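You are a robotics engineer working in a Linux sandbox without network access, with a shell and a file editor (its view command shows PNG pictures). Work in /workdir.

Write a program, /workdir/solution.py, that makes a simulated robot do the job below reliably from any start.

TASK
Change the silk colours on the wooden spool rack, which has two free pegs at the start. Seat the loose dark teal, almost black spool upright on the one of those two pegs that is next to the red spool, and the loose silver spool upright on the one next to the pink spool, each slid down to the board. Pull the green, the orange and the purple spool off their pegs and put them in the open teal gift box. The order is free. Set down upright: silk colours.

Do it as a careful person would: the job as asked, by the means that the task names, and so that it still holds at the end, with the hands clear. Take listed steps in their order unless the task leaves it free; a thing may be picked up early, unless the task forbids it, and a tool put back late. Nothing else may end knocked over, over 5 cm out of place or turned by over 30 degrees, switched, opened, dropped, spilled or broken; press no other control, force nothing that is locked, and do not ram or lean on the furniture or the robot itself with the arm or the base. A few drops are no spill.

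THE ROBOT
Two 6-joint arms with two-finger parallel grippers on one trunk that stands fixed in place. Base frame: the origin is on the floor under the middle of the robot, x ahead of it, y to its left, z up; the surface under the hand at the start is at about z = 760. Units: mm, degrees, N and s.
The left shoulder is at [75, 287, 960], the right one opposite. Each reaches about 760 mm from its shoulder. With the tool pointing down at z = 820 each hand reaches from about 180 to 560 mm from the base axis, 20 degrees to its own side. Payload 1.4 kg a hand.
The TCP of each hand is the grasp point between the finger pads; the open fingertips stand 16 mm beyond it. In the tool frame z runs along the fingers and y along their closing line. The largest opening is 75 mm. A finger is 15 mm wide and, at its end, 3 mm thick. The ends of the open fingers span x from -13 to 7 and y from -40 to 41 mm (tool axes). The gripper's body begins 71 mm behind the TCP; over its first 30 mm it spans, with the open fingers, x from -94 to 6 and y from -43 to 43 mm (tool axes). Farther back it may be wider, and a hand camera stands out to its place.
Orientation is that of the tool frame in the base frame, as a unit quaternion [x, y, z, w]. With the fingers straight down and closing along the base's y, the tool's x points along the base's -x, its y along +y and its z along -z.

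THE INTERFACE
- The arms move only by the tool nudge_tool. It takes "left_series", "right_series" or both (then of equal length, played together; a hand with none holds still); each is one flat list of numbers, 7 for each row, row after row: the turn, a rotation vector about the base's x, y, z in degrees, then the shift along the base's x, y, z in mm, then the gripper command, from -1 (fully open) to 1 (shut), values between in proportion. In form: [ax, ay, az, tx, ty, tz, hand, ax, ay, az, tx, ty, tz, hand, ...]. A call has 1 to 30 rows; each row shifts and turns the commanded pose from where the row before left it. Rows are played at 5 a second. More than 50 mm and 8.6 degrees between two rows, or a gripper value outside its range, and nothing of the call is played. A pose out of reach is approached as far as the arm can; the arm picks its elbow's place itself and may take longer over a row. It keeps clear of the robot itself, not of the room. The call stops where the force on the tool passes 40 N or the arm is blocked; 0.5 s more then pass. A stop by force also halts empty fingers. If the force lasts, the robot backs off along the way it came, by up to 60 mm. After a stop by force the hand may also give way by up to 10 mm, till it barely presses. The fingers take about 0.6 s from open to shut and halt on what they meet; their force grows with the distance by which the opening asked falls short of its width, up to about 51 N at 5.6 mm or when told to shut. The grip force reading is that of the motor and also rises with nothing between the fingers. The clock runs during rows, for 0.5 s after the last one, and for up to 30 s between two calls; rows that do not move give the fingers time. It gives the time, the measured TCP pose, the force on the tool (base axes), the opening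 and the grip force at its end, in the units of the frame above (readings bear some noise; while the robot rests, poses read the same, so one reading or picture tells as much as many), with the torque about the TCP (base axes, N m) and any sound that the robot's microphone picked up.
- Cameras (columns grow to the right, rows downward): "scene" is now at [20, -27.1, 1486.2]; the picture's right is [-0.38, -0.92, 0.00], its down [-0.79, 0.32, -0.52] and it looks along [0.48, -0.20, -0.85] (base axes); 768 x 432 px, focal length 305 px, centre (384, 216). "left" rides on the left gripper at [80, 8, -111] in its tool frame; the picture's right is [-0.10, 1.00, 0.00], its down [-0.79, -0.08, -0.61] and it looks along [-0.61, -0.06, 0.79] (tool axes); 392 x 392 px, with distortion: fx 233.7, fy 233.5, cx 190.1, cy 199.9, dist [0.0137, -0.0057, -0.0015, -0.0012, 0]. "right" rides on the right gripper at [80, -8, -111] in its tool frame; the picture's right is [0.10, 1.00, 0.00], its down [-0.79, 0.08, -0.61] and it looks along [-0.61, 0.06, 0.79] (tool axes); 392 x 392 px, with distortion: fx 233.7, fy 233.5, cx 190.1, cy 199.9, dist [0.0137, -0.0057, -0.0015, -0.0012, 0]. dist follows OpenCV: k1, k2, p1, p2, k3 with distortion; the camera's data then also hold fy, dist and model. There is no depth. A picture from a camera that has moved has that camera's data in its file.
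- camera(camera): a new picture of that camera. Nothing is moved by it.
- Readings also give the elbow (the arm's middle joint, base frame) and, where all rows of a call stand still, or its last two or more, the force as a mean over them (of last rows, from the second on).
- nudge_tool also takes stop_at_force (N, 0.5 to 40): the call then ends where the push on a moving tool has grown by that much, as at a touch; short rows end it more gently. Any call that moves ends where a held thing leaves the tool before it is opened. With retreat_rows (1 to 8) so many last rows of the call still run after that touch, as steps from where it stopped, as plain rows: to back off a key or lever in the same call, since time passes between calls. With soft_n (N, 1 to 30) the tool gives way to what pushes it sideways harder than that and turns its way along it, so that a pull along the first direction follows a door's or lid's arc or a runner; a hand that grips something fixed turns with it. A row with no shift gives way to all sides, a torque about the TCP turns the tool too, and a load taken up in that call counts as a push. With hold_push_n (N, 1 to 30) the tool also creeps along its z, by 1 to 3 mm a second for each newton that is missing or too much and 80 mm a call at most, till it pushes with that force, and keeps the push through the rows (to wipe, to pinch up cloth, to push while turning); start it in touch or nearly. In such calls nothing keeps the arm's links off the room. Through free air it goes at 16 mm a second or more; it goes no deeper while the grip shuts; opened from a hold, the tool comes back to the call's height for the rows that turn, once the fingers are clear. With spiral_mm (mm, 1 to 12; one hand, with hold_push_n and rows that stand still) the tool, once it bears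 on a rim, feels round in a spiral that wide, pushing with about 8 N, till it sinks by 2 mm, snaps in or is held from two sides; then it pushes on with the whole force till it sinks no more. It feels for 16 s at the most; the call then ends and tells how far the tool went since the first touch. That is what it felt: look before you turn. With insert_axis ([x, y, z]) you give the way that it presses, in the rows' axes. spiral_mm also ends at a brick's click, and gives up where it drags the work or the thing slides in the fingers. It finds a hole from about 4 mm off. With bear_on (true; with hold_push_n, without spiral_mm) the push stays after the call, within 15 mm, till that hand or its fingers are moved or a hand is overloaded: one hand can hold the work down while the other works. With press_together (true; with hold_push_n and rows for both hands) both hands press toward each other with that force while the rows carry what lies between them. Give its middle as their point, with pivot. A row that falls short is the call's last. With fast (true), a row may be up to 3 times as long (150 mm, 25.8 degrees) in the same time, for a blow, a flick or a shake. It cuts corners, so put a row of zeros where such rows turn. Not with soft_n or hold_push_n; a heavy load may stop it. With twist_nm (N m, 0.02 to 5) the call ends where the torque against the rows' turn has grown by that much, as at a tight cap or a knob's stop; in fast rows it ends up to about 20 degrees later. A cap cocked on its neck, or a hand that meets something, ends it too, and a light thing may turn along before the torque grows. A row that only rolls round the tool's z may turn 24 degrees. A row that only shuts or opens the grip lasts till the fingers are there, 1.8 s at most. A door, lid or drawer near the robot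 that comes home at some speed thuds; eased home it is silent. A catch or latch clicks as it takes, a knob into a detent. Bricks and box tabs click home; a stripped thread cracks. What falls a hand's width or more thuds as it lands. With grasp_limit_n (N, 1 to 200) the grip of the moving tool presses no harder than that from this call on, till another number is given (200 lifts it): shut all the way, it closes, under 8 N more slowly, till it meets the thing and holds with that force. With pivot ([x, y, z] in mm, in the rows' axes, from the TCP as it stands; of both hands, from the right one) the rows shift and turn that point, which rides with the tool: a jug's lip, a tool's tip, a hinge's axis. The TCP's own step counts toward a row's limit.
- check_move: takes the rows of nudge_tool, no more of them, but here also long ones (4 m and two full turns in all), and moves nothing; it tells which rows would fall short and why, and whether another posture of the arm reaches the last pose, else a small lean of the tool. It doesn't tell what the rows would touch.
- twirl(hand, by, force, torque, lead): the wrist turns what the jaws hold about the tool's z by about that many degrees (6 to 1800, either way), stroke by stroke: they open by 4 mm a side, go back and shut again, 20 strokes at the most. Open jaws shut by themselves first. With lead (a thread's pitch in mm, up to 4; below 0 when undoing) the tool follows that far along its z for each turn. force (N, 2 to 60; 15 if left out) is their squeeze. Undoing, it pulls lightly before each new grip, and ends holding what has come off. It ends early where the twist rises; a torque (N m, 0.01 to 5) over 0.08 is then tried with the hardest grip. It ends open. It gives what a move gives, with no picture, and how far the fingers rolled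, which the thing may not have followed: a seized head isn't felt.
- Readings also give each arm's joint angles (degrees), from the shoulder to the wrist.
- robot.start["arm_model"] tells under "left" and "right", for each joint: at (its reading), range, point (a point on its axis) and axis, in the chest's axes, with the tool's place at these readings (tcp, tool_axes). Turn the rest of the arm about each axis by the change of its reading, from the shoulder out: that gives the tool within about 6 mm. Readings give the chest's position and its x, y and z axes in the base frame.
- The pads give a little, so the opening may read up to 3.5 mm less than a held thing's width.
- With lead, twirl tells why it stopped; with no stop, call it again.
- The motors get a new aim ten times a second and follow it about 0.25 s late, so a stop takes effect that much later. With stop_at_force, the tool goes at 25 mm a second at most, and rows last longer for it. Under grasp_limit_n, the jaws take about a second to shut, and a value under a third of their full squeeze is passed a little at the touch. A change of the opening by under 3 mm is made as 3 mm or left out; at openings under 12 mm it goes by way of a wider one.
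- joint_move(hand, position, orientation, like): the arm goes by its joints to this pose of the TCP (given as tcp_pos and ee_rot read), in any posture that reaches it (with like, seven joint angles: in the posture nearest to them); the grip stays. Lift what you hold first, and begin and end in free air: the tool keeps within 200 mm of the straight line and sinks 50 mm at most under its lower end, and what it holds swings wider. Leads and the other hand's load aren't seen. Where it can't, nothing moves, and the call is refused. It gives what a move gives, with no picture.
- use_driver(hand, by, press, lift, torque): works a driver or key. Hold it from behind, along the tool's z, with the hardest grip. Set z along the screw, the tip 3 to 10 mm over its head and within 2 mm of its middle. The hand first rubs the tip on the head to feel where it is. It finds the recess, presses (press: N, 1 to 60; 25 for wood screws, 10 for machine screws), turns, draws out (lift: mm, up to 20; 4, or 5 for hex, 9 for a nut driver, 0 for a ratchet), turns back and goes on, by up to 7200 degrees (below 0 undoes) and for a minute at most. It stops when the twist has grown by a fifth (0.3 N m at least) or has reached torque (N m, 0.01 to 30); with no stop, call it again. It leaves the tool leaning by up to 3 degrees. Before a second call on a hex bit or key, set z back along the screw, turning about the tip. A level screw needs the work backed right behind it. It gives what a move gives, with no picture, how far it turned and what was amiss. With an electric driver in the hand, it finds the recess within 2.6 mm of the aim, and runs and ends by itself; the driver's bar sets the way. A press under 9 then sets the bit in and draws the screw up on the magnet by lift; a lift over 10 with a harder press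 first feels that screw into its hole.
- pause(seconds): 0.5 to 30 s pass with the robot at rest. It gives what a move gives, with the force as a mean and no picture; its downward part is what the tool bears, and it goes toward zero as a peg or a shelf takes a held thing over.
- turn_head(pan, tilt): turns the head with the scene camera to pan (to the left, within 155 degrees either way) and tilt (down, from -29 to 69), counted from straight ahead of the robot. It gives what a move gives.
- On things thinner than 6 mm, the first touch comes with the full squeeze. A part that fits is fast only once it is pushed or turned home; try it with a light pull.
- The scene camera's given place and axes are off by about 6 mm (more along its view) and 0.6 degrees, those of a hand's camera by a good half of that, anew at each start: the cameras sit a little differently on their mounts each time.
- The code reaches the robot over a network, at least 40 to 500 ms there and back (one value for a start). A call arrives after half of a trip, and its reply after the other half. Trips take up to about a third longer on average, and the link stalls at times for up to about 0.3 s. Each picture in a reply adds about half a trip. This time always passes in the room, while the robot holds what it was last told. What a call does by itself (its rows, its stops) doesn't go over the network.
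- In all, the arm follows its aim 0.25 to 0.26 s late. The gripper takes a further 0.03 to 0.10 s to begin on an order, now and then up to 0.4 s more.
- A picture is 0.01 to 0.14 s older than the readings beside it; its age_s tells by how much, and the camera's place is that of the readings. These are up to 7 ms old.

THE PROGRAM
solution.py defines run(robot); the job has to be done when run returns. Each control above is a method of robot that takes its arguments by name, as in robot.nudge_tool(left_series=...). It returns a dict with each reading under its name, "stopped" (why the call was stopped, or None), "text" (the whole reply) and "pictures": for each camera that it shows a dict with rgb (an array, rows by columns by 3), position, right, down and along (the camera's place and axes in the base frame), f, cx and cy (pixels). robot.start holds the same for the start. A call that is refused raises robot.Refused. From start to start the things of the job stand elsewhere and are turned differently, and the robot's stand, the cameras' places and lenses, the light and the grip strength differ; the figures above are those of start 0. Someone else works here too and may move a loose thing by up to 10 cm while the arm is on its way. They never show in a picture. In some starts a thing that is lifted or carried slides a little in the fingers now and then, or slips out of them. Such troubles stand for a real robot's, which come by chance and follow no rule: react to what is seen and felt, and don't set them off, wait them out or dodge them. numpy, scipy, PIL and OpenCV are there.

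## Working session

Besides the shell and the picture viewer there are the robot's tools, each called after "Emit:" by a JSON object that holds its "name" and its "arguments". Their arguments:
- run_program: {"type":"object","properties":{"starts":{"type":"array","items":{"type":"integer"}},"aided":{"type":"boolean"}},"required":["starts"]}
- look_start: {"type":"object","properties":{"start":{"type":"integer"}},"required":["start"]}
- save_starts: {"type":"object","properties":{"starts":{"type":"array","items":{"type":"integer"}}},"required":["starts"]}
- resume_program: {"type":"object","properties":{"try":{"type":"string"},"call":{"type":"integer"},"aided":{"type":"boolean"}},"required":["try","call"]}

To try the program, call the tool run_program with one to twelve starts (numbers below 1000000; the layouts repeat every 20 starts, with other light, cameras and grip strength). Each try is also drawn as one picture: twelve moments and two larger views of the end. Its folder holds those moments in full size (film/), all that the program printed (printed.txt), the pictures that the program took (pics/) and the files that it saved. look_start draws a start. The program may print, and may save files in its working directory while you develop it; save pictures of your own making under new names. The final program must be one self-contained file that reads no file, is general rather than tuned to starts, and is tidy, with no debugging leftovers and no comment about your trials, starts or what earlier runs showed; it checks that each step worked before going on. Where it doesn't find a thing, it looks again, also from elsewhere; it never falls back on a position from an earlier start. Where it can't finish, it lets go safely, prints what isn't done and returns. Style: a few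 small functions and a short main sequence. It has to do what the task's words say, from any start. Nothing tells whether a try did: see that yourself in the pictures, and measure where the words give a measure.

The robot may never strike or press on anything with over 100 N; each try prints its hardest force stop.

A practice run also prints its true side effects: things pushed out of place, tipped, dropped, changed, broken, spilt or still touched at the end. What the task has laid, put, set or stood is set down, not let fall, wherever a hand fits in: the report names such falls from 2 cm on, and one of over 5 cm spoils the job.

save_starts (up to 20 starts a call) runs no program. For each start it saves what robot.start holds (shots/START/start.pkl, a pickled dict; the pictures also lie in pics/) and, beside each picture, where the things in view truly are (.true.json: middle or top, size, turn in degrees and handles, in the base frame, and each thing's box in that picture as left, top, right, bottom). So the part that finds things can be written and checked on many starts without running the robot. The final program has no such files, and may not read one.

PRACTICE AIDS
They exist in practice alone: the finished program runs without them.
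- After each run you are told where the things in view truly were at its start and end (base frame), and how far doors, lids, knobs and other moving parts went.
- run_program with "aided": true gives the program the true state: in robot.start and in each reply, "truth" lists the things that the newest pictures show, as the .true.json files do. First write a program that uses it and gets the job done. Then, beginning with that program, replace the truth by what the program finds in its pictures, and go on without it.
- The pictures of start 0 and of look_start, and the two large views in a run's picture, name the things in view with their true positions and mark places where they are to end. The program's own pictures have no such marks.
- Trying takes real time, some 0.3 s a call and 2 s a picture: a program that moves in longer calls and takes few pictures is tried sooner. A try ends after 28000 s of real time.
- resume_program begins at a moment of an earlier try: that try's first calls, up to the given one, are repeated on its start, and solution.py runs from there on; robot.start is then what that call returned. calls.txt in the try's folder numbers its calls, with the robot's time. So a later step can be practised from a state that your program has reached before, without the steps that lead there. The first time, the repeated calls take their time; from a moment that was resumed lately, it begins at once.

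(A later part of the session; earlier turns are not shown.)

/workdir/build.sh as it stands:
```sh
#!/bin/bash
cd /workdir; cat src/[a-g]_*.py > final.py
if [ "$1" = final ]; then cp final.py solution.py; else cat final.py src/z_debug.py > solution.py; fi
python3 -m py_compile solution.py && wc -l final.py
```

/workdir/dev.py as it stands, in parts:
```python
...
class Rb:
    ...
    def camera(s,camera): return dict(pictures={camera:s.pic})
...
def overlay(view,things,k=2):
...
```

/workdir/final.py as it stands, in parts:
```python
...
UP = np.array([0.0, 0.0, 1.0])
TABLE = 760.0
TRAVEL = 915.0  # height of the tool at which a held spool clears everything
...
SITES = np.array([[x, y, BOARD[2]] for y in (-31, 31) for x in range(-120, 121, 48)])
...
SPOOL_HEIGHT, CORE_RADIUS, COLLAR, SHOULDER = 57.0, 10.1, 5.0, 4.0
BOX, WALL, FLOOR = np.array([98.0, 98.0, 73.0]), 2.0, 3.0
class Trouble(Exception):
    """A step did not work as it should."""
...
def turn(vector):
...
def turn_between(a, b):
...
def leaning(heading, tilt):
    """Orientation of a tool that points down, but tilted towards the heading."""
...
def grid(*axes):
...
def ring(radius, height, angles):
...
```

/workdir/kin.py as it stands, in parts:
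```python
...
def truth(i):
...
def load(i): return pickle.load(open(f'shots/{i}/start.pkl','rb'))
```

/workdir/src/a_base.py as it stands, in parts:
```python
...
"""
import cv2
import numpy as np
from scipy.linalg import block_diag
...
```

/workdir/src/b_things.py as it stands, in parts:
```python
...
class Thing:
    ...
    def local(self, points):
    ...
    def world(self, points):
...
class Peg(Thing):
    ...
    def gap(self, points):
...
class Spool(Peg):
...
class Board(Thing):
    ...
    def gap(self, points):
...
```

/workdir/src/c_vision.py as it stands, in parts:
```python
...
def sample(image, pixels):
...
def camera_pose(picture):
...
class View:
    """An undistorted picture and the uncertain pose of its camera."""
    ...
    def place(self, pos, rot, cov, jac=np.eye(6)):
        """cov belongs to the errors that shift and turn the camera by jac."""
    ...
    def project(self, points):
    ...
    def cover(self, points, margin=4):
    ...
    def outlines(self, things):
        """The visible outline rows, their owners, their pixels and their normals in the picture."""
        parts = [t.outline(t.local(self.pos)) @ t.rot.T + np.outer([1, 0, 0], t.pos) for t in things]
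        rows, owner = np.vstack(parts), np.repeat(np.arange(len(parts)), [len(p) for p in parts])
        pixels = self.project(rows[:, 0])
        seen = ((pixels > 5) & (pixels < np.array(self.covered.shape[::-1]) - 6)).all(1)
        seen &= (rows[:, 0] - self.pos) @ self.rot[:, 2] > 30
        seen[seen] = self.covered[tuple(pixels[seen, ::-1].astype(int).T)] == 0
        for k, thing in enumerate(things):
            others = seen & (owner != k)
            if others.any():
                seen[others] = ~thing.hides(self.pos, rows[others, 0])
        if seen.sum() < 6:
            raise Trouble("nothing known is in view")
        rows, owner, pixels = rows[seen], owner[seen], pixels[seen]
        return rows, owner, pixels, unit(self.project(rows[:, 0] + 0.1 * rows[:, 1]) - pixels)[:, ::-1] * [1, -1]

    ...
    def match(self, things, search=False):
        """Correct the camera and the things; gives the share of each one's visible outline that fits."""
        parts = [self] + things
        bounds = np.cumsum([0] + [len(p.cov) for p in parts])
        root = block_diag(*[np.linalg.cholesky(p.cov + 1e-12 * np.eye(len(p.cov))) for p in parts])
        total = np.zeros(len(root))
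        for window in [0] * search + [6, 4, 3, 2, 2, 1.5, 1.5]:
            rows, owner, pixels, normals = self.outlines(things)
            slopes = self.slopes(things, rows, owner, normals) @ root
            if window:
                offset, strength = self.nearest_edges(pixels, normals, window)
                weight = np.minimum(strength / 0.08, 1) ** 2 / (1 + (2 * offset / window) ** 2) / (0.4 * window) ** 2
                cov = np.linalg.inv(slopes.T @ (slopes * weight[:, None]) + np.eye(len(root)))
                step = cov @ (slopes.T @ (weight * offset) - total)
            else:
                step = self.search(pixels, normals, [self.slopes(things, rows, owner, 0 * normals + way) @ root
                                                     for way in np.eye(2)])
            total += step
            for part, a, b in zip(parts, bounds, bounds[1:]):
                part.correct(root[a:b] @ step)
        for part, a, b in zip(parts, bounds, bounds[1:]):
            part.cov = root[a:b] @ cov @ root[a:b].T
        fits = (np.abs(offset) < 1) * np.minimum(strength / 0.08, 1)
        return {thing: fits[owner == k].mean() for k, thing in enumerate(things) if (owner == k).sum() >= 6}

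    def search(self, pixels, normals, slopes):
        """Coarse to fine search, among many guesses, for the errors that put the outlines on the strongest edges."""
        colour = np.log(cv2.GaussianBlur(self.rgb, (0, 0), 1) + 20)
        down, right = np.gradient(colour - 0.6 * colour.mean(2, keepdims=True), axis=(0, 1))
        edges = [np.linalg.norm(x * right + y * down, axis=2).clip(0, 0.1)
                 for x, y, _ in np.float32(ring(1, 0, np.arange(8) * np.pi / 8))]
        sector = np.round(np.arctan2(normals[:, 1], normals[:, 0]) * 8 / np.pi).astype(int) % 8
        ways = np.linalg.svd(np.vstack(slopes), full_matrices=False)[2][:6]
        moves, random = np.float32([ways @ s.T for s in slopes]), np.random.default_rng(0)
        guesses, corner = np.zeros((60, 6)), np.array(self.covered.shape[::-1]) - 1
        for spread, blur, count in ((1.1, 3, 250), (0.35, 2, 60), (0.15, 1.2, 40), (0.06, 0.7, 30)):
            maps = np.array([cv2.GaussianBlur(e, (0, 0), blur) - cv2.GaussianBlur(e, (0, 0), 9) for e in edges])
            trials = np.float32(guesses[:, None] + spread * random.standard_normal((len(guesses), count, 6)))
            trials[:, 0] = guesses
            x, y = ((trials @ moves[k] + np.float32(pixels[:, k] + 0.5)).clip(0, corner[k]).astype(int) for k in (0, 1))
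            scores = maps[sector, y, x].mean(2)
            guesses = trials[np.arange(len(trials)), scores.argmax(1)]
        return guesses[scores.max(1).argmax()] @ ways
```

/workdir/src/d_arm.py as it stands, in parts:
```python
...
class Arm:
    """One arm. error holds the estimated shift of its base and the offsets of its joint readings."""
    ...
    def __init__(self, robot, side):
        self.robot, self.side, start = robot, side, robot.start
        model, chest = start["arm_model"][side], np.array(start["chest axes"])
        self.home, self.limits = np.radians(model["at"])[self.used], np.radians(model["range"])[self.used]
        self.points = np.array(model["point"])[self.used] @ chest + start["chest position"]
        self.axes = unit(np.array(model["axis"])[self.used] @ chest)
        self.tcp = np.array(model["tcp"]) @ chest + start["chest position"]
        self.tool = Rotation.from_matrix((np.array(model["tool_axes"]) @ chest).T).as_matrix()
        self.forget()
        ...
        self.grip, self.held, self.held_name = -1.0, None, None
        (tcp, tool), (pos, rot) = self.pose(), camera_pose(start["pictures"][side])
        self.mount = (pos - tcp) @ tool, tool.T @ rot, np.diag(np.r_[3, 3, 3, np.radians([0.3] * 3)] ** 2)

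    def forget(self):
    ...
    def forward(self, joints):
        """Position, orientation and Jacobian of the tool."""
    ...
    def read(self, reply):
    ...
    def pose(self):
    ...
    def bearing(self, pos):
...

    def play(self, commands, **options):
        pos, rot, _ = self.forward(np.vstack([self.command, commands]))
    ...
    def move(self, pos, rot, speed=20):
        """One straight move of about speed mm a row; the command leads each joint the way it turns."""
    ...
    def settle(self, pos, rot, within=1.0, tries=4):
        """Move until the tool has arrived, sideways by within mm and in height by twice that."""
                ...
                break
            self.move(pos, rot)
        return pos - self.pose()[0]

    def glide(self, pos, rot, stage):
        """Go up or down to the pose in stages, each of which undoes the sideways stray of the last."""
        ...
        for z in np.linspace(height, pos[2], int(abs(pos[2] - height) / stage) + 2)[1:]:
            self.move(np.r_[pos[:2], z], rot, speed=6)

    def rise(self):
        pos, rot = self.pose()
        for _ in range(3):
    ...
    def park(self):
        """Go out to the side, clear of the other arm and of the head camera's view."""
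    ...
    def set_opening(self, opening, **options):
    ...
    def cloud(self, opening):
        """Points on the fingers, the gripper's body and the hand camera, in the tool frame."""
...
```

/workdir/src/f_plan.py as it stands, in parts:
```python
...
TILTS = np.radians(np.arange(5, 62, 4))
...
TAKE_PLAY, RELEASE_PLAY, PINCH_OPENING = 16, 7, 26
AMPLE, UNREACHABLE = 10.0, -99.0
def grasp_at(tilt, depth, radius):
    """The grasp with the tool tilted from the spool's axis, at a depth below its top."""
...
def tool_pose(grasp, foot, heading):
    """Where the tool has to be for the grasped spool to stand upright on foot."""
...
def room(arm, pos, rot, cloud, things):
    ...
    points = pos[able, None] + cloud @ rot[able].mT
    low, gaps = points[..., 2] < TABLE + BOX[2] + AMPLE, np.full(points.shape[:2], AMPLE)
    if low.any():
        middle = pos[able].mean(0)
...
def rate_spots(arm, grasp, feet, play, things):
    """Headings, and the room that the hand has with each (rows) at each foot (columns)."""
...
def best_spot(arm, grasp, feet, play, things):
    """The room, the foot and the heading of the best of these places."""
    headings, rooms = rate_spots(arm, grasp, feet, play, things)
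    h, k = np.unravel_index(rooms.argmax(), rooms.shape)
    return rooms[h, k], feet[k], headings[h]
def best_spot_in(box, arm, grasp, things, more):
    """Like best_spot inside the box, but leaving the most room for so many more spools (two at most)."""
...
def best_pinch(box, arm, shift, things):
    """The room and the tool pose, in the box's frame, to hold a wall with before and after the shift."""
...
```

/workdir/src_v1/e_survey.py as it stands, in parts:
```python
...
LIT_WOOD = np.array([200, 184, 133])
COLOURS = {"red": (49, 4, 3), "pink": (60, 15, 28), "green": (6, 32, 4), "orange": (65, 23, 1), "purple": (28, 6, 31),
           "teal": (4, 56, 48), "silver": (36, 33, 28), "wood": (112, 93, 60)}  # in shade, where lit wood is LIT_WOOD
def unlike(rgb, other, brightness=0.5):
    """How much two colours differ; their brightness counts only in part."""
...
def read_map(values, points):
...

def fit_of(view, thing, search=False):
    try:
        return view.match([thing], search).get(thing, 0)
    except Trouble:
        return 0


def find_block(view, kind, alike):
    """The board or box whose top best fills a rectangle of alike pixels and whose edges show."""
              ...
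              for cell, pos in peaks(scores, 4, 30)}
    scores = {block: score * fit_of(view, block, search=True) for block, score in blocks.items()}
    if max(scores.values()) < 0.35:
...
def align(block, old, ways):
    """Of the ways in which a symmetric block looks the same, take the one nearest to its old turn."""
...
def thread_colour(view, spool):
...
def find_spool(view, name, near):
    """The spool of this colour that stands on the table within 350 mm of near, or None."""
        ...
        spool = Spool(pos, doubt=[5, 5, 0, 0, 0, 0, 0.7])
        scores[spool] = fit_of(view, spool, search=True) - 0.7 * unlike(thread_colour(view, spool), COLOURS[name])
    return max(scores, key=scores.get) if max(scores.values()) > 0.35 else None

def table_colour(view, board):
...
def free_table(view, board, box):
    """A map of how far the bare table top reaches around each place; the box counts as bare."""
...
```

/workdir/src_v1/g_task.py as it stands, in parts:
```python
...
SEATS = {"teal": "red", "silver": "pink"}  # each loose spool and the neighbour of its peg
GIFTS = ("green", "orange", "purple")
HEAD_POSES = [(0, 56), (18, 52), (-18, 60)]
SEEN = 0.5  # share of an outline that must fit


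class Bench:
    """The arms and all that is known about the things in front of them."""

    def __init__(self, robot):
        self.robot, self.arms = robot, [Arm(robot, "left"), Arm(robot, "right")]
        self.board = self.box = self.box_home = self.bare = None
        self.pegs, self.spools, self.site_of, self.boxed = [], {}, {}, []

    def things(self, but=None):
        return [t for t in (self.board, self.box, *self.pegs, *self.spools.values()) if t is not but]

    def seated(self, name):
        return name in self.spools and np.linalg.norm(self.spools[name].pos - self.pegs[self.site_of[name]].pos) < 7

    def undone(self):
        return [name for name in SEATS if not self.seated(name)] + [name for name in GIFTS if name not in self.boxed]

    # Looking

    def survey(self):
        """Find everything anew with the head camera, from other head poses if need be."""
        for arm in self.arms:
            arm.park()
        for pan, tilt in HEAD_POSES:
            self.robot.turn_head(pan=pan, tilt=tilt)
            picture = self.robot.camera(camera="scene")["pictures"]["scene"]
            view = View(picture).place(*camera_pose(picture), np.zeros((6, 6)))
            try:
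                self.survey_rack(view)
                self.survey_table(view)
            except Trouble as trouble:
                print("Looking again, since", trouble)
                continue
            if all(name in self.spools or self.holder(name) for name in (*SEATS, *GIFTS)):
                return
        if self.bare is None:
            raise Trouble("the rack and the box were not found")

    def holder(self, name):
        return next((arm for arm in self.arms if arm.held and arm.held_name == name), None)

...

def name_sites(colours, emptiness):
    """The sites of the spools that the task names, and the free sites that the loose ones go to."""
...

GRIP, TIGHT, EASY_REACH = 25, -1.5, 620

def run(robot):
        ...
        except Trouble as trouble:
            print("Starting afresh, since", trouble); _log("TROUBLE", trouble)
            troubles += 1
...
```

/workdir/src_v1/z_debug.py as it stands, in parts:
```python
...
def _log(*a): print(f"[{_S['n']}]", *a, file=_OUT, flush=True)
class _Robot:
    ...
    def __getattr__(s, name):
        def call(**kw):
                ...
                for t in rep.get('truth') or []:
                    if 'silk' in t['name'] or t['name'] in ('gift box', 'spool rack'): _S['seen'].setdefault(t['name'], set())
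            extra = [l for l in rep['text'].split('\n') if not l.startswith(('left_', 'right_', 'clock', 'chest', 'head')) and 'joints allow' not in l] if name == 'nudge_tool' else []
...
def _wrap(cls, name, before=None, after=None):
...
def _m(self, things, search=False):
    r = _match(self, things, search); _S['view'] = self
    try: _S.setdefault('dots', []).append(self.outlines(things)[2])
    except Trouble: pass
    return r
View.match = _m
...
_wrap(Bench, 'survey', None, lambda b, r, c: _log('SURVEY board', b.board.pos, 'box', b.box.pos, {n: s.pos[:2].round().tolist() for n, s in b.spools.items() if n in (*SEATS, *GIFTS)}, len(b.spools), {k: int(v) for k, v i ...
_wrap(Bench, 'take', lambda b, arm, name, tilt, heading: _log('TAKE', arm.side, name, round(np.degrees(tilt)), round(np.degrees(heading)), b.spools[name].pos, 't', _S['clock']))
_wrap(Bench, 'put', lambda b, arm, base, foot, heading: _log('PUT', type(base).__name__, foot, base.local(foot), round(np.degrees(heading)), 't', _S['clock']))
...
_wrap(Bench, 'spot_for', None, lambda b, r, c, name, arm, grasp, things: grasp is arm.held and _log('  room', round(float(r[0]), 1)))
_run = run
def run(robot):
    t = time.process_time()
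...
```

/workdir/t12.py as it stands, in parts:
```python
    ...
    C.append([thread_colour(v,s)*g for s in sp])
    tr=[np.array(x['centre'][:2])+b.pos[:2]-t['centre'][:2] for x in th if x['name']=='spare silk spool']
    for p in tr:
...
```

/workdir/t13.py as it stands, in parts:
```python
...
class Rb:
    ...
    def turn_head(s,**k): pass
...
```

```bash
cd /workdir && python3 - <<'E'
def sub(f,a,b):
    s=open(f).read(); assert s.count(a)==1,(f,a,s.count(a)); open(f,'w').write(s.replace(a,b))
sub('src/c_vision.py',"""        if seen.sum() < 6:
            raise Trouble("nothing known is in view")
""","")
sub('src/c_vision.py',"""            slopes = self.slopes(things, rows, owner, normals) @ root
""","""            if len(rows) < 6:
                return {}
            slopes = self.slopes(things, rows, owner, normals) @ root
""")
sub('src/e_survey.py','''def fit_of(view, thing, search=False):
    try:
        return view.match([thing], search).get(thing, 0)
    except Trouble:
        return 0
''','''def fit_of(view, thing):
    return view.match([thing], search=True).get(thing, 0)
''')
s=open('src/e_survey.py').read().replace("fit_of(view, block, search=True)","fit_of(view, block)").replace("fit_of(view, spool, search=True)","fit_of(view, spool)"); open('src/e_survey.py','w').write(s)
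sub('src/f_plan.py',"""    low, gaps = points[..., 2] < TABLE + BOX[2] + AMPLE, np.full(points.shape[:2], AMPLE)
""","""    low, gaps = points[..., 2] < TABLE + BOX[2] + AMPLE, np.minimum(points[..., 2] - TABLE, AMPLE)
""")
sub('src/z_debug.py',"""    try: _S.setdefault('dots', []).append(self.outlines(things)[2])
    except Trouble: pass
""","""    _S.setdefault('dots', []).append(self.outlines(things)[2])
""")
sub('src/z_debug.py',"_wrap(Bench, 'take', lambda b, arm, name, tilt, heading: _log('TAKE', arm.side, name, round(np.degrees(tilt)),","_wrap(Bench, 'take', lambda b, arm, name, grasp, heading: _log('TAKE', arm.side, name, round(np.degrees(np.arccos(-grasp.rot[2,2]))),")
sub('src/z_debug.py',"_run = run\n","_print = print\ndef print(*a, **k):\n    _print(*a, **k)\n    if not k: _log('SAY', *a)\n_run = run\n")
s=open('src/g_task.py').read()
head=s[:s.index("class Bench")]; sites=s[s.index("def name_sites"):s.index("GRIP, TIGHT, EASY_REACH = ")]
head=head.replace("SEEN = 0.5  # share of an outline that must fit\n","""SEEN = 0.5  # share of an outline that must fit
GRIP = 25  # N
TIGHT = -1.0  # the least room that the hand makes do with
EASY_REACH = 650  # how far from an arm's base the box may stand
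""")
body='''class Bench:
    """The arms and all that is known about the things in front of them."""

    def __init__(self, robot):
        self.robot, self.arms = robot, [Arm(robot, "left"), Arm(robot, "right")]
        self.board = self.box = self.bare = None
        self.pegs, self.spools, self.site_of, self.boxed = [], {}, {}, []
        self.drawn, self.stale = np.zeros(3), True

    def things(self, but=None):
        """All things, except those that stand where but does."""
        things = [self.board, self.box, *self.pegs, *self.spools.values()]
        return [t for t in things if not but or np.linalg.norm(t.pos - but.pos) > 9]

    def holder(self, name):
        return next((arm for arm in self.arms if arm.held and arm.held_name == name), None)

    def goal(self, name):
        return self.box if name in GIFTS else self.pegs[self.site_of[name]]

    def done(self, name):
        if name in GIFTS:
            return name in self.boxed
        return name in self.spools and np.linalg.norm(self.spools[name].pos - self.goal(name).pos) < 7

    # Looking

    def survey(self):
        """Free the hands and find everything anew with the head camera, from other head poses if need be."""
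        for arm in self.arms:
            if arm.opening < 15:
                arm.held = None
            if arm.grip == 1 and not arm.held:
                arm.set_opening(arm.opening + 12)
            arm.park()
        for pan, tilt in HEAD_POSES:
            self.robot.turn_head(pan=pan, tilt=tilt)
            picture = self.robot.camera(camera="scene")["pictures"]["scene"]
            view = View(picture).place(*camera_pose(picture), np.zeros((6, 6)))
            try:
                self.survey_rack(view)
                self.survey_table(view)
            except Trouble as trouble:
                print("Looking again, since", trouble)
                continue
            self.stale = False
            if all(name in self.spools or self.holder(name) for name in (*SEATS, *GIFTS)):
                return
        if self.stale:
            raise Trouble("the rack and the box were not found")

    def survey_rack(self, view):
        hue, saturation, value = cv2.split(cv2.cvtColor(view.rgb / 255, cv2.COLOR_RGB2HSV))
        board = find_block(view, Board, (np.abs(hue - 37) < 15) & (np.abs(saturation - 0.5) < 0.25) & (value > 0.3))
        align(board, self.board or board, 2)
        if not self.board or np.abs(board.cloud() - self.board.cloud()).max() > 8:
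            self.board, self.pegs = Board(board.pos, board.rot), [Peg(pos) for pos in board.world(SITES)]
            for arm in self.arms:
                arm.forget()
        spools = [Spool(peg.pos, doubt=[1.8, 1.8, 0, 0, 0, 0, 0.6]) for peg in self.pegs]
        view.place(view.pos, view.rot, np.diag([6, 6, 8, 0.01, 0.01, 0.01]) ** 2)
        fits = view.match([self.board] + spools)
        view.cov[:] = 0
        view.rgb *= np.float32(LIT_WOOD / np.percentile(sample(view.rgb, view.project(self.board.cloud()[1::2])), 75, axis=0))
        colours = np.array([thread_colour(view, spool) for spool in spools])
        ground = np.minimum(unlike(colours, COLOURS["wood"], 1), unlike(colours, table_colour(view, self.board), 0))
        emptiness = 1.1 - np.array([fits.get(spool, 0) for spool in spools]) - ground.clip(0, 0.7)
        self.site_of = self.site_of or name_sites(colours, emptiness)
        names = {site: name for name, site in self.site_of.items()}
        racked = {names.get(k, k): spool for k, spool in enumerate(spools) if emptiness[k] < 0 and not self.holder(names.get(k))}
        self.spools = racked | {name: self.spools[name] for name in self.boxed}

    def survey_table(self, view):
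        box = find_block(view, Box, cv2.cvtColor(view.rgb / 255, cv2.COLOR_RGB2HSV)[..., 1] < 0.3)
        align(box, self.box or box, 4)
        box.cov = np.diag([3, 3, 0, 0, 0, 0.03, 0]) ** 2
        for name in self.boxed:
            self.spools[name].pos = box.world(self.box.local(self.spools[name].pos))
            self.spools[name].cov = np.diag([2, 2, 0, 0, 0, 0, 0.2]) ** 2
        self.box = box
        view.cover(self.board.cloud(), 1)
        view.cover(box.cloud(), 1)
        for name in (*SEATS, *GIFTS):
            if name not in self.spools and not self.holder(name) and (spool := find_spool(view, name, self.board.pos)):
                spool.cov = np.diag([3, 3, 0, 0, 0, 0, 0.6]) ** 2
                self.spools[name] = spool
        self.bare = free_table(view, self.board, box)

    def check(self, arm, target=None):
        """Look with the hand camera and make sure that the things, above all the target, are where they should be."""
        fits = arm.look(self.things())
        if np.median(list(fits.values()) or 1) < SEEN:
            arm.forget()
            raise Trouble("the hand camera shows something else than expected")
        if fits.get(target, 1) < SEEN - 0.1:
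            raise Trouble(f"the {type(target).__name__.lower()} is not where it should be")

    def call_in(self, arm):
        """Park the other arm, and let this one take its bearings from the rack if it has none."""
        for other in self.arms:
            if other is not arm:
                other.park()
        if not arm.oriented:
            heading, reach = arm.bearing(self.board.pos), min(arm.distance(self.board.pos) - 105, 540)
            arm.move(np.r_[arm.points[0, :2], 0] + ring(reach, 950, heading)[0], leaning(heading, np.radians(30)))
            self.check(arm)

    # Handling

    def approach(self, arm, aim, target, heights):
        """Come down on the pose aim(), which follows the estimates, lining up above each of these heights."""
        pos, rot = aim()
        arm.rise()
        arm.settle(np.r_[pos[:2], TRAVEL], rot, within=4)
        for stage, height in enumerate(heights):
            for _ in range(3 if stage < 2 else 1):
                self.check(arm, target)
                pos, rot = aim()
                miss = np.linalg.norm((pos - arm.pose()[0])[:2])
                arm.settle(np.r_[pos[:2], arm.pose()[0][2]], rot, within=1.2)
                if miss < 3:
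                    break
            arm.glide(pos + height * UP, rot, 14)
            arm.settle(pos + height * UP, rot, within=1.2, tries=3 if height else 1)

    def take(self, arm, name, grasp, heading):
        spool = self.spools[name]
        self.call_in(arm)
        arm.set_opening(2 * spool.radius + TAKE_PLAY)
        self.approach(arm, lambda: tool_pose(grasp, spool.pos, heading), spool, (25 + SPOOL_HEIGHT / 2, 25, 0))
        self.check(arm, spool)
        arm.set_opening(0, grasp_limit_n=GRIP)
        if abs(arm.opening - 2 * spool.radius) > 5:
            raise Trouble(f"the fingers missed the {name} spool")
        pos, rot = arm.pose()
        held = Spool((spool.pos - pos) @ rot * [1, 0, 1], rot.T @ turn(heading * UP))
        held.radius, arm.held, arm.held_name = spool.radius, held, name
        del self.spools[name]
        arm.glide(pos + 55 * UP, rot, 11)
        arm.rise()

    def put(self, arm, base, foot, heading):
        """Stand the held spool on foot, which belongs to base: a peg, the box or, for the table, the board."""
        name, spot = arm.held_name, base.local(foot)
        heights = {Peg: (72, 56, 25, 0), Box: (80, 45, 18, 0), Board: (40, 12, 0)}[type(base)]
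        self.approach(arm, lambda: tool_pose(arm.held, base.world(spot) - UP, heading), self.box if base is self.box else None, heights)
        pos, rot = arm.pose()
        spool = Spool(np.r_[(pos + rot @ arm.held.pos)[:2], foot[2]], doubt=[2, 2, 0, 0, 0, 0, 0.2])
        spool.radius, arm.held, self.spools[name] = arm.held.radius, None, spool
        arm.set_opening(2 * spool.radius + RELEASE_PLAY)
        self.boxed += [name] * (base is self.box)
        arm.glide(pos + 33 * UP, rot, 11)
        arm.rise()
        self.check(arm, spool)

    def slide_box(self, arm, shift):
        space, grip, facing = best_pinch(self.box, arm, shift, self.things())
        if space < TIGHT:
            raise Trouble("the box cannot be held")
        self.call_in(arm)
        arm.set_opening(PINCH_OPENING)
        self.approach(arm, lambda: (self.box.world(grip), self.box.rot @ facing), self.box, (45, 22, 0))
        arm.set_opening(0, grasp_limit_n=GRIP)
        pos, rot = arm.pose()
        for share in [*np.linspace(0, 1, int(np.linalg.norm(shift) / 15) + 2)[1:], 1]:
            before = arm.pose()[0]
            arm.move(pos + share * shift, rot, speed=4)
            moved = (arm.pose()[0] - before) * [1, 1, 0]
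            self.drawn = self.drawn + moved
            for thing in [self.box] + [self.spools[name] for name in self.boxed]:
                thing.pos, thing.cov = thing.pos + moved, thing.cov + 4 * np.diag(thing.drift ** 2)
        arm.set_opening(PINCH_OPENING - 10)
        arm.glide(pos + shift + 33 * UP, rot, 11)
        arm.rise()
        self.check(arm, self.box)

    def let_go(self):
        """Stand whatever is still held on the table, and take the hands away."""
        for arm in self.arms:
            if arm.held:
                pos, rot = tool_pose(arm.held, *best_spot(arm, arm.held, self.table_spots(), TAKE_PLAY, self.things())[1:])
                arm.rise()
                arm.move(np.r_[pos[:2], TRAVEL], rot)
                arm.glide(pos, rot, 14)
                arm.held = None
            if arm.grip == 1:
                arm.set_opening(arm.opening + 12)
            arm.park()

    # Deciding

    def spot_for(self, name, arm, grasp, things):
        """Room, foot and heading for the spool at its goal."""
        if name in GIFTS:
            return best_spot_in(self.box, arm, grasp, things, len(GIFTS) - len(self.boxed) - 1)
        peg = self.goal(name)
        return best_spot(arm, grasp, peg.pos[None], RELEASE_PLAY + 6, [t for t in things if t is not peg])

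    def table_spots(self):
        """Free places near the rack at which a spool can change hands."""
        feet = self.board.world(grid(np.arange(-150, 151, 30), [-130, -110, 110, 130], [0]))
        return feet[(read_map(self.bare, feet) > 30) & (np.min([t.gap(feet + 10 * UP) for t in self.things()], 0) > 45)]

    def pick_up(self, name):
        """Take the spool so that it can go to its goal, or else to the table; gives the arm and the table spots."""
        if name not in self.spools:
            raise Trouble(f"the {name} spool is not to be seen")
        spool, things = self.spools[name], self.things(but=self.spools[name])
        grasps = {(arm, tilt): grasp_at(tilt, 10 if name in GIFTS else 18, spool.radius) for arm in self.arms for tilt in TILTS}
        takes = {way: best_spot(way[0], grasp, spool.pos[None], TAKE_PLAY, things) for way, grasp in grasps.items()}
        puts = {way: self.spot_for(name, way[0], grasp, things)[0] for way, grasp in grasps.items()}
        onward, feet = easiest(puts), self.table_spots()
        if puts[onward] < TIGHT:
            raise Trouble(f"there is no room for the {name} spool")
        rooms = {way: min(takes[way][0] - 1, puts[way]) for way in grasps}
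        if max(rooms.values()) < min(1, puts[onward] - 1):
            feet = feet[rate_spots(onward[0], grasps[onward], feet, TAKE_PLAY, things)[1].max(0) > 5]
            rooms = {way: min(takes[way][0], best_spot(way[0], grasp, feet, TAKE_PLAY, things)[0]) for way, grasp in grasps.items()}
        way = easiest(rooms)
        if rooms[way] < TIGHT:
            raise Trouble(f"the {name} spool is out of reach")
        self.take(way[0], name, grasps[way], takes[way][2])
        return way[0], feet

    def deliver(self, name):
        """Bring the spool to its goal, by way of the table if no one grasp serves both ends."""
        for _ in range(3):
            if self.done(name):
                return
            for arm in self.arms:
                if not arm.oriented:
                    self.call_in(arm)
            if name in GIFTS and not self.holder(name):
                self.fetch_box()
            arm, feet = (self.holder(name), self.table_spots()) if self.holder(name) else self.pick_up(name)
            self.call_in(arm)
            space, *place = self.spot_for(name, arm, arm.held, self.things())
            if space > TIGHT:
                self.put(arm, self.goal(name), *place)
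            else:
                self.put(arm, self.board, *best_spot(arm, arm.held, feet, TAKE_PLAY, self.things())[1:])
        if not self.done(name):
            raise Trouble(f"the {name} spool did not get to its place")

    def fetch_box(self):
        """Slide the box, by as little as will do, to where an arm can stand spools in it."""
        arm = min(self.arms, key=lambda a: a.distance(self.box.pos))
        if arm.distance(self.box.pos) < EASY_REACH + 12:
            return
        shifts = grid(*[np.arange(-160, 161, 5)] * 2, [0])
        others = [t for t in self.things() if np.linalg.norm(t.pos - self.box.pos) > BOX[0] / 2]
        gaps = [min(t.gap(self.box.cloud()).min() - 1, 12) for t in others]
        for shift in sorted(shifts[arm.distance(self.box.pos + shifts) < EASY_REACH], key=np.linalg.norm):
            swept = np.vstack([self.box.cloud() + share * shift for share in (0.3, 0.6, 1)])
            if read_map(self.bare, swept).min() > 0 and all(t.gap(swept).min() > gap for t, gap in zip(others, gaps)):
                return self.slide_box(arm, shift)
        raise Trouble("the box is out of reach and cannot be drawn nearer")

    def return_box(self):
        """Slide the box back to about where it stood."""
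        distance = np.linalg.norm(self.drawn)
        if distance > 30:
            arm = min(self.arms, key=lambda a: a.distance(self.box.pos))
            self.call_in(arm)
            self.slide_box(arm, (18 / distance - 1) * self.drawn)


def easiest(rooms):
    """Of the ways (arm, tilt) with room enough, the one whose camera looks down best."""
    return max(rooms, key=lambda way: min(rooms[way], 6) - 3 * abs(way[1] - 0.25))


'''
tail='''def persist(bench, step, *arguments):
    """Do a step, looking at everything anew after each trouble."""
    for _ in range(4):
        try:
            if bench.stale:
                bench.survey()
            return step(*arguments)
        except (Trouble, bench.robot.Refused) as trouble:
            print("Starting afresh, since", trouble)
            bench.stale = True


def run(robot):
    bench, names = Bench(robot), (*SEATS, *GIFTS)
    for _ in range(2):
        for name in names:
            persist(bench, bench.deliver, name)
            if bench.holder(name):
                persist(bench, bench.let_go)
        persist(bench, bench.return_box)
        persist(bench, bench.survey)
        if all(map(bench.done, names)):
            return print("All five spools are in their places.")
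    print("Not done:", ", ".join(f"the {name} spool" for name in names if not bench.done(name)))
'''
open('src/g_task.py','w').write(head+body+sites+tail)
sub('src/d_arm.py',"""    def play(self""","""    def distance(self, pos):
        return np.linalg.norm((pos - self.error[:3] - self.points[0])[..., :2], axis=-1)

    def play(self""")
sub('src/d_arm.py',"""            self.move(np.r_[pos[:2], z], rot, speed=6)
""","""            self.move(np.r_[pos[:2], z], rot, speed=6)
            if z < height and self.pose()[0][2] > z + 10:
                raise Trouble(f"the {self.side} hand's way down is blocked")
""")
sub('src/d_arm.py',"""            self.move(pos, rot)
        return pos - self.pose()[0]
""","""            self.move(pos, rot)
""")
sub('src/f_plan.py','''    headings, rooms = rate_spots(arm, grasp, feet, play, things)
    h, k''','''    if not len(feet):
        raise Trouble("there is no free place on the table")
    headings, rooms = rate_spots(arm, grasp, feet, play, things)
    h, k''')
E
./build.sh
cat > mock.py <<'E'
# kinematic mock: ideal arm, no vision; tests the planner on all layouts
exec(open('dev.py').read())
import sys,io,contextlib
def trial(i,seed):
    rng=np.random.default_rng(seed); st=kin.load(i); st['pictures']['scene']; th=kin.truth(i); log=[]
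    class R(Rb):
        class Refused(Exception): pass
    def play(a,cmds,**k):
        pos,rot,_=a.forward(np.vstack([a.command,cmds])); assert np.linalg.norm(np.diff(pos,axis=0),axis=1).max()<50 and np.degrees(np.linalg.norm(turn_between(rot[:-1],rot[1:]),axis=1)).max()<8.6
        a.joints=a.command=cmds[-1]; a.opening=(1-a.grip)*37.5 if a.grip<1 else 26 if not getattr(a,'pinch',0) else 1
    def look(a,W):
        a.error[:3]=a.bias+rng.normal(0,1.5,3); a.oriented=True; return {}
    Arm.play,Arm.look,Arm.slack=play,look,np.zeros(6)
    def survey(b):
        for a in b.arms: a.park(); a.bias=getattr(a,'bias',rng.normal(0,3,3))
        b.stale=False
        if b.board: return
        view=View(st['pictures']['scene']).place(*camera_pose(st['pictures']['scene']),np.zeros((6,6)))
        b.survey_rack(view); b.survey_table(view)
        r=[t for t in th if t['name']=='spool rack'][0]; off=np.r_[b.board.pos[:2]-r['centre'][:2],0]
        for a in b.arms: a.bias+=off
        for n in SEATS:
            if n not in b.spools:
                t=[t for t in th if t['name']=='spare silk spool' and t['size'][0]==(25 if n=='teal' else 26)][0]; b.spools[n]=Spool(np.r_[t['centre'][:2],760]+off)
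    Bench.survey=survey
    def take(b,a,n,g,h): log.append(f"{n[:2]}:{a.side[0].upper()}{np.degrees(np.arccos(-g.rot[2,2])):.0f}"); return _take(b,a,n,g,h)
    def put(b,a,base,f,h):
        log[-1]+=f">{type(base).__name__[:3]}"+(f"({b.spot_for(a.held_name,a,a.held,b.things())[0]:.1f})" if base is not b.board else str(base.local(f)[:2].round().astype(int))); return _put(b,a,base,f,h)
    def slide(b,a,s):
        sp,g,f=best_pinch(b.box,a,s,b.things()); log.append(f"SL{s[:2].round().astype(int)}r{sp:.1f}t{np.degrees(np.arccos(-f[2,2])):.0f}"); return _slide(b,a,s)
    Bench.take,Bench.put,Bench.slide_box=take,put,slide
    out=io.StringIO(); t=time.process_time()
    with contextlib.redirect_stdout(out): run(R(st))
    print(i,' '.join(log),'|',out.getvalue().replace('Starting afresh, since ','').replace('All five spools are in their places.','OK').replace('\n','; ')[:300],round(time.process_time()-t),flush=True)
_take,_put,_slide=Bench.take,Bench.put,Bench.slide_box
for i in sys.argv[1:]: trial(int(i)%20,int(i))
E
export OMP_NUM_THREADS=1 OPENBLAS_NUM_THREADS=1; time (python3 mock.py 12 7 3 2 0 1 > /tmp/a.txt 2>&1 &  python3 mock.py 10 9 19 4 5 6 > /tmp/b.txt 2>&1; wait); cat /tmp/a.txt /tmp/b.txt
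```

```text
993 final.py
12  | the board is not to be seen; the board is not to be seen; the board is not to be seen; the board is not to be seen; the board is not to be seen; the board is not to be seen; the board is not to be seen; the board is not to be seen; the board is not to be seen; the board is not to be seen; the board  106
Traceback (most recent call last):
  File "/workdir/mock.py", line 36, in <module>
    for i in sys.argv[1:]: trial(int(i)%20,int(i))
                           ~~~~~^^^^^^^^^^^^^^^^^^
  File "/workdir/mock.py", line 33, in trial
    with contextlib.redirect_stdout(out): run(R(st))
                                          ~~~^^^^^^^
  File "<string>", line 986, in run
  File "<string>", line 976, in persist
  File "<string>", line 919, in deliver
  File "<string>", line 932, in fetch_box
  File "<string>", line 932, in <lambda>
AttributeError: 'NoneType' object has no attribute 'pos'
10  | the board is not to be seen; the board is not to be seen; the board is not to be seen; the board is not to be seen; the board is not to be seen; the board is not to be seen; the board is not to be seen; the board is not to be seen; the board is not to be seen; the board is not to be seen; the board  109
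Traceback (most recent call last):
  File "/workdir/mock.py", line 36, in <module>
    for i in sys.argv[1:]: trial(int(i)%20,int(i))
                           ~~~~~^^^^^^^^^^^^^^^^^^
  File "/workdir/mock.py", line 33, in trial
    with contextlib.redirect_stdout(out): run(R(st))
                                          ~~~^^^^^^^
  File "<string>", line 986, in run
  File "<string>", line 976, in persist
  File "<string>", line 919, in deliver
  File "<string>", line 932, in fetch_box
  File "<string>", line 932, in <lambda>
AttributeError: 'NoneType' object has no attribute 'pos'
real	1m53.226s
user	3m32.960s
sys	0m7.569s
```

```bash
cd /workdir && cat > t24.py <<'E'
# survey on the recorded head pictures
exec(open('dev.py').read())
import sys,re
for pat in sys.argv[1:]:
  for d in sorted(glob.glob(f'runs/{pat}')):
    s=int(d.split('start')[1]); st=kin.load(s%20); b=Bench(Rb(st)); th=kin.truth(s%20)
    for f in sorted(glob.glob(d+'/scene*.pkl'),key=lambda f:int(re.findall(r'scene(\d*)',f)[0] or 0)):
        p=pickle.load(open(f,'rb')); v=View(p).place(*camera_pose(p),np.zeros((6,6))); t=time.time()
        try: b.survey_rack(v); b.survey_table(v)
        except Trouble as e: print(f,'TROUBLE',e); continue
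        r=[t for t in th if t['name']=='spool rack'][0]; off=b.board.pos[:2]-r['centre'][:2]; x=[t for t in th if t['name']=='gift box'][0]
        where=lambda n:'-' if n not in b.spools else 'R' if b.board.gap(b.spools[n].pos)<1 else str(b.board.local(b.spools[n].pos)[:2].round().astype(int))
        print(f[5:],'off',off.round(),'box',(b.box.pos[:2]-off-x['centre'][:2]).round(),' '.join(where(n) for n in(*SEATS,*GIFTS)),len(b.spools),'spots',len(b.table_spots()),round(time.time()-t,1))
E
OMP_NUM_THREADS=1 python3 t24.py '007*' '008*'
```

```text
007_start0/scene4.pkl off [1. 6.] box [-3.  3.] [ 72 132] [-30 164] R R R 12 spots 21 11.1
007_start0/scene221.pkl off [1. 6.] box [-3.  4.] R R - R R 11 spots 32 8.4
007_start0/scene410.pkl off [1. 6.] box [-4.  2.] R R - - - 9 spots 34 15.2
008_start1/scene4.pkl off [7. 8.] box [-0.  5.] [136 115] [-68 101] R R R 12 spots 23 9.9
008_start1/scene106.pkl off [7. 8.] box [1. 5.] R [248 205] R R R 12 spots 32 9.6
008_start1/scene120.pkl off [7. 8.] box [1. 5.] R [-194  194] R R R 12 spots 32 6.0
008_start1/scene132.pkl off [7. 8.] box [1. 5.] R [-194  194] R R R 12 spots 31 6.8
008_start12/scene4.pkl off [-2.  3.] box [-1.  2.] [100 161] [-104  115] R R R 12 spots 15 9.6
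runs/008_start12/scene148.pkl TROUBLE the board is not to be seen
runs/008_start12/scene152.pkl TROUBLE the board is not to be seen
runs/008_start12/scene154.pkl TROUBLE the board is not to be seen
008_start13/scene4.pkl off [8. 7.] box [-0.  4.] [ 65 164] [-102  120] R R R 12 spots 14 8.8
008_start13/scene14.pkl off [8. 7.] box [0. 4.] [ 65 163] [-102  120] R R R 12 spots 14 9.8
008_start13/scene24.pkl off [8. 7.] box [0. 4.] [ 65 163] [-102  119] R R R 12 spots 16 8.8
008_start13/scene137.pkl off [8. 7.] box [-0.  4.] R [217 225] R R R 12 spots 28 6.1
008_start16/scene4.pkl off [ 7. -3.] box [0. 3.] [129 109] [-60 149] R R R 12 spots 16 10.3
008_start16/scene120.pkl off [ 7. -3.] box [-0.  3.] R [225  60] R R R 12 spots 27 6.1
008_start16/scene131.pkl off [ 7. -3.] box [-0.  3.] R [175  91] R R R 12 spots 24 6.0
008_start16/scene250.pkl off [ 7. -3.] box [12.  1.] R R - R R 11 spots 28 6.3
008_start3/scene4.pkl off [12. -7.] box [-0. -0.] [167 121] [-24  96] R R R 12 spots 18 9.5
008_start3/scene73.pkl off [12. -7.] box [ 1. -1.] - [-24  96] R R R 11 spots 22 8.2
008_start3/scene107.pkl off [ 8. -1.] box [ 4. -6.] - [-21  90] R R R 11 spots 21 9.2
008_start3/scene209.pkl off [-9. -8.] box [20.  3.] R - R R R 11 spots 28 6.9
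008_start7/scene4.pkl off [2. 3.] box [-3.  1.] [122 180] [-38 102] R R R 12 spots 19 9.6
008_start7/scene132.pkl off [2. 3.] box [-2.  2.] R [201  48] R R R 12 spots 28 6.4
008_start7/scene182.pkl off [2. 3.] box [-2.  2.] R R R R R 12 spots 28 3.7
008_start7/scene233.pkl off [2. 3.] box [-2.  1.] R R - R R 11 spots 31 6.3
```

```bash
cd /workdir && python3 - <<'E'
def sub(f,a,b):
    s=open(f).read(); assert s.count(a)==1,(f,a,s.count(a)); open(f,'w').write(s.replace(a,b))
s=open('src/c_vision.py').read(); i=s.index("    def search(self, pixels")
s=s[:i]+'''    @cached_property
    def edge_maps(self):
        """How much the edges of eight directions stand out, at four degrees of blur."""
        colour = np.log(cv2.GaussianBlur(self.rgb, (0, 0), 1) + 20)
        down, right = np.gradient(colour - 0.6 * colour.mean(2, keepdims=True), axis=(0, 1))
        edges = np.dstack([np.linalg.norm(x * right + y * down, axis=2).clip(0, 0.1)
                           for x, y, _ in np.float32(ring(1, 0, np.arange(8) * np.pi / 8))])
        usual = cv2.GaussianBlur(edges, (0, 0), 9)
        return [cv2.GaussianBlur(edges, (0, 0), blur) - usual for blur in (3, 2, 1.2, 0.7)]

    def search(self, pixels, normals, slopes):
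        """Coarse to fine search, among many guesses, for the errors that put the outlines on the strongest edges."""
        sector = np.round(np.arctan2(normals[:, 1], normals[:, 0]) * 8 / np.pi).astype(int) % 8
        _, gains, ways = np.linalg.svd(np.vstack(slopes), full_matrices=False)
        ways, random = ways[:6], np.random.default_rng(0)
        moves, corner = np.float32([ways @ s.T for s in slopes]), np.array(self.covered.shape[::-1]) - 1
        guesses = np.zeros((int(np.clip(4 * gains[0] / np.sqrt(len(pixels)), 8, 60)), len(ways)))
        for edges, spread, count in zip(self.edge_maps, (1.1, 0.35, 0.15, 0.06), (250, 60, 40, 30)):
            trials = np.float32(guesses[:, None] + spread * random.standard_normal((len(guesses), count, len(ways))))
            trials[:, 0] = guesses
            x, y = ((trials @ moves[k] + np.float32(pixels[:, k] + 0.5)).clip(0, corner[k]).astype(int) for k in (0, 1))
            scores = edges[y, x, sector].mean(2)
            guesses = trials[np.arange(len(trials)), scores.argmax(1)]
        return guesses[scores.max(1).argmax()] @ ways
'''
open('src/c_vision.py','w').write(s)
sub('src/a_base.py',"import cv2\n","from functools import cached_property\n\nimport cv2\n")
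E
./build.sh; cat > t25.py <<'E'
exec(open('dev.py').read())
import sys
p=pickle.load(open(sys.argv[1],'rb')); v=View(p).place(*camera_pose(p),np.zeros((6,6))); _f=fit_of; ims=[]
def fit_of(view,t):
    p0=t.pos.copy(); r=_f(view,t); print(type(t).__name__,p0,t.pos,round(r,2))
    if not isinstance(t,Spool):
        c=view.project(t.pos).astype(int)*6; im=overlay(view,[t],6)[::-1,::-1]; ims.append(im[max(c[1]-300,0):,max(c[0]-360,0):][:600,:720])
    return r
b=Bench(Rb(kin.load(0)))
try: b.survey_rack(v)
except Trouble as e: print(e)
cv2.imwrite('v/a.png',np.hstack(ims[:2]))
E
python3 t25.py runs/008_start12/scene148.pkl
```

```text
1001 final.py
Board [ 849. -650.  760.] [ 825.92 -638.11  760.  ] 0.37
Board [ 564. -119.  760.] [ 568.91 -119.11  760.  ] 0.7
Board [306. -14. 760.] [310.76 -18.56 760.  ] 0.41
Board [306. -11. 760.] [310.77 -18.55 760.  ] 0.41
the board is not to be seen
```

View /workdir/v/a.png

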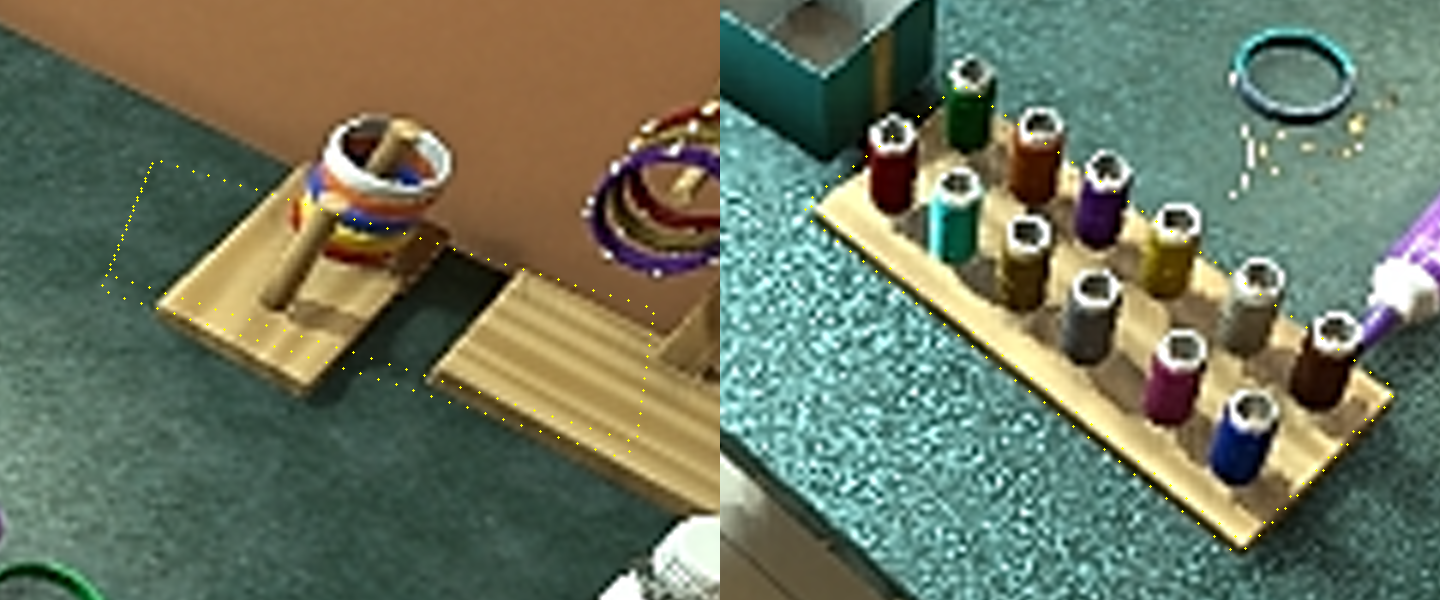

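```bash
cd /workdir && cat > t26.py <<'E'
src=open('dev.py').read(); exec(src)
code=open('src/e_survey.py').read().replace("    scores = {block: score * fit_of(view, block) for block, score in blocks.items()}\n","    fits = {block: fit_of(view, block) for block in blocks}; scores = {b: blocks[b] * fits[b] for b in blocks}; REC.append([(b.pos, blocks[b], fits[b]) for b in blocks])\n").replace("< 0.35:\n        raise","< 0:\n        raise")
code=code.replace("    return max(scores, key=scores.get) if max(scores.values()) > 0.35 else None","    SP.append((name,[(s.pos, v, unlike(thread_colour(view, s), COLOURS[name])) for s, v in scores.items()]))\n    return max(scores, key=scores.get) if max(scores.values()) > 0.35 else None")
exec(code); import sys,re
P=[(int(f.split('start')[1].split('/')[0]),f) for f in sorted(glob.glob('runs/00[5-9]*/scene*.pkl'))]+[(i,None) for i in range(20)]
for s,f in P[int(sys.argv[1])::2]:
    REC=[];SP=[]; st=kin.load(s%20); th=kin.truth(s%20); p=pickle.load(open(f,'rb')) if f else st['pictures']['scene']; v=View(p).place(*camera_pose(p),np.zeros((6,6))); b=Bench(Rb(st)); b.site_of=dict(x=0); t0=time.time()
    try: b.survey_rack(v); b.spools={}; b.site_of={}; b.survey_table(v)
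    except Trouble as e: pass
    o=[]
    for rec,n in zip(REC,('spool rack','gift box')):
        c=[t for t in th if t['name']==n][0]['centre']; T=[r for r in rec if np.linalg.norm(r[0][:2]-c[:2])<30]; F=[r for r in rec if np.linalg.norm(r[0][:2]-c[:2])>=30]
        g=lambda L:'%.2fx%.2f'%max(L,key=lambda r:r[1]*r[2])[1:] if L else '-'
        o.append(g(T)+'/'+g(F))
    for n,rec in SP:
        c=[t['centre'] for t in th if t['name']=='spare silk spool' and t['size'][0]==dict(teal=25,silver=26).get(n)]
        T=[r for r in rec if c and np.linalg.norm(r[0][:2]-c[0][:2])<22]; F=[r for r in rec if not any(r is x for x in T)]
        g=lambda L:'%.2f,%.2f'%max(L,key=lambda r:r[1])[1:] if L else '-'
        o.append(n[0]+(g(T)+'/' if c else '')+g(F))
    print(s,(f or '').split('scene')[-1][:-4],' '.join(o),round(time.time()-t0),flush=True)
E
export OMP_NUM_THREADS=1 OPENBLAS_NUM_THREADS=1; time (python3 t26.py 0 > /tmp/a.txt 2>&1 &  python3 t26.py 1 > /tmp/b.txt 2>&1; wait); cat /tmp/a.txt /tmp/b.txt | sort -n | sed 's/0\././g'
```

```text
                                                                                                                          ~~~~^^^
    REC=[];SP=[]; st=kin.load(s%20); th=kin.truth(s%20); p=pickle.load(open(f,'rb')) if f else st['pictures']['scene']; v=View(p).place(*camera_pose(p),np.zeros((6,6))); b=Bench(Rb(st)); b.site_of=dict(x=0); t0=time.time()
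  File "/workdir/t26.py", line 7, in <module>
  File "<string>", line 219, in __init__
0  .61x.59/.08x.25 .66x.83/.39x.34 t.82,.18/-.16,1.05 s.86,.12/.52,.07 g-.07,.91 o-.11,1.10 p.00,.81 2
0 4 .67x.73/.62x.27 .93x.97/.43x.40 t.88,.09/-.44,1.35 s.84,.19/.25,.29 g-.40,1.54 o.34,.70 p.32,.94 2
0 4 .67x.73/.63x.28 .84x.97/.44x.37 t.75,.16/-.10,1.01 s.81,.16/.30,.30 g-.28,.76 o-.23,1.12 p.27,.92 2
Traceback (most recent call last):
TypeError: tuple indices must be integers or slices, not str
1 106 .62x.63/.38x.31 .64x.83/.38x.36 t-.41,1.09/-.33,1.38 s-/.39,.77 g-.07,.73 o-.07,1.00 p-.04,.90 2
1 132 .62x.60/.38x.32 .60x.84/.39x.37 t-/-.16,1.09 s-/.37,.26 g-.08,.76 o-.16,1.02 p-.01,.96 2
2  .62x.69/.56x.24 .92x.99/.40x.39 t.82,.13/-.02,1.34 s.91,.05/.56,.07 g.23,.72 o.09,1.22 p.34,.86 2
3 107 .64x.79/.50x.25 .93x.97/.42x.36 t-/.09,1.23 s.94,.09/.36,.37 g.93,.03 o-.15,1.64 p.37,.90 2
3 4 .65x.80/.50x.24 .88x.96/.36x.43 t.87,.14/-.27,1.27 s.89,.10/.24,.36 g.36,.71 o.00,1.26 p.37,.90 2
4  .38x.57/.35x.50 .47x.74/.38x.51 t-/.90,.14 s.94,.04/.62,.29 g.54,.66 o-.29,1.14 p-.00,.80 2
6  .58x.78/.43x.11 -/.38x.45 t.81,.05/.14,1.21 s.84,.06/.62,.07 g.06,.78 o-.21,1.09 p-.18,.96 2
7 132 .55x.90/.53x.57 .70x.93/.38x.51 t-/-.06,1.36 s-/.48,.19 g.95,.07 o.99,.01 p-.09,1.03 2
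7 233 .53x.89/.53x.58 .74x.94/.41x.52 t-/-.26,1.36 s-/.44,.22 g-.22,.84 o.96,.06 p-.18,.91 2
8  .16x.48/.16x.18 .53x.60/.49x.40 t.80,.16/-.22,1.05 s.89,.12/.49,.06 g-.07,.78 o-.22,1.02 p-.04,.84 2
10  .40x.87/.38x.25 .86x.98/.44x.50 t.74,.21/-.06,1.30 s.84,.03/.41,.15 g.85,.14 o-.16,1.11 p.25,.86 2
12  -/.41x.43 -/.48x.46 t.62,.54/.44,.75 s.65,.46/.46,.16 g-.34,1.52 o.60,.48 p.13,1.21 2
12 148 .49x.70/.52x.37 .73x.97/.39x.49 t-/-.21,1.55 s-/.49,.28 g.89,.09 o-.20,1.06 p-.11,.97 2
12 154 .49x.70/.46x.43 .73x.97/.38x.51 t-/-.21,1.54 s-/.53,.29 g.91,.06 o-.22,1.08 p-.11,.97 2
13 137 .56x.66/.49x.31 .66x.95/.38x.37 t-/-.20,1.34 s-/.42,.59 g.19,.63 o-.17,1.02 p.21,.65 2
13 24 .63x.66/.49x.29 .63x.94/.37x.38 t.85,.09/-.16,1.21 s.85,.09/.37,.27 g.81,.06 o-.20,1.01 p.32,.84 2
14  .57x.67/.41x.24 .90x.94/.36x.45 t.86,.16/.00,1.34 s.89,.03/.60,.06 g.25,1.03 o.05,1.24 p.34,.86 2
16  .65x.89/.32x.19 -/.35x.33 t-/.24,.79 s.92,.07/.64,.10 g.11,.98 o-.43,1.30 p-.04,.80 2
16 120 .63x.83/.50x.34 .58x.99/.36x.52 t-/-.25,1.10 s-/.36,.30 g.11,.73 o-.22,1.05 p-.16,.93 2
16 250 .61x.86/.50x.32 .52x.99/.35x.31 t-/-.33,1.33 s-/.46,.34 g.21,.72 o-.26,1.04 p.02,.94 2
18  .09x.45/.05x.52 -/.50x.45 t-/-.02,1.27 s-/.76,.04 g.02,.97 o-.32,1.26 p.11,.91 2
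real	0m52.006s
user	0m51.513s
sys	0m1.204s
```

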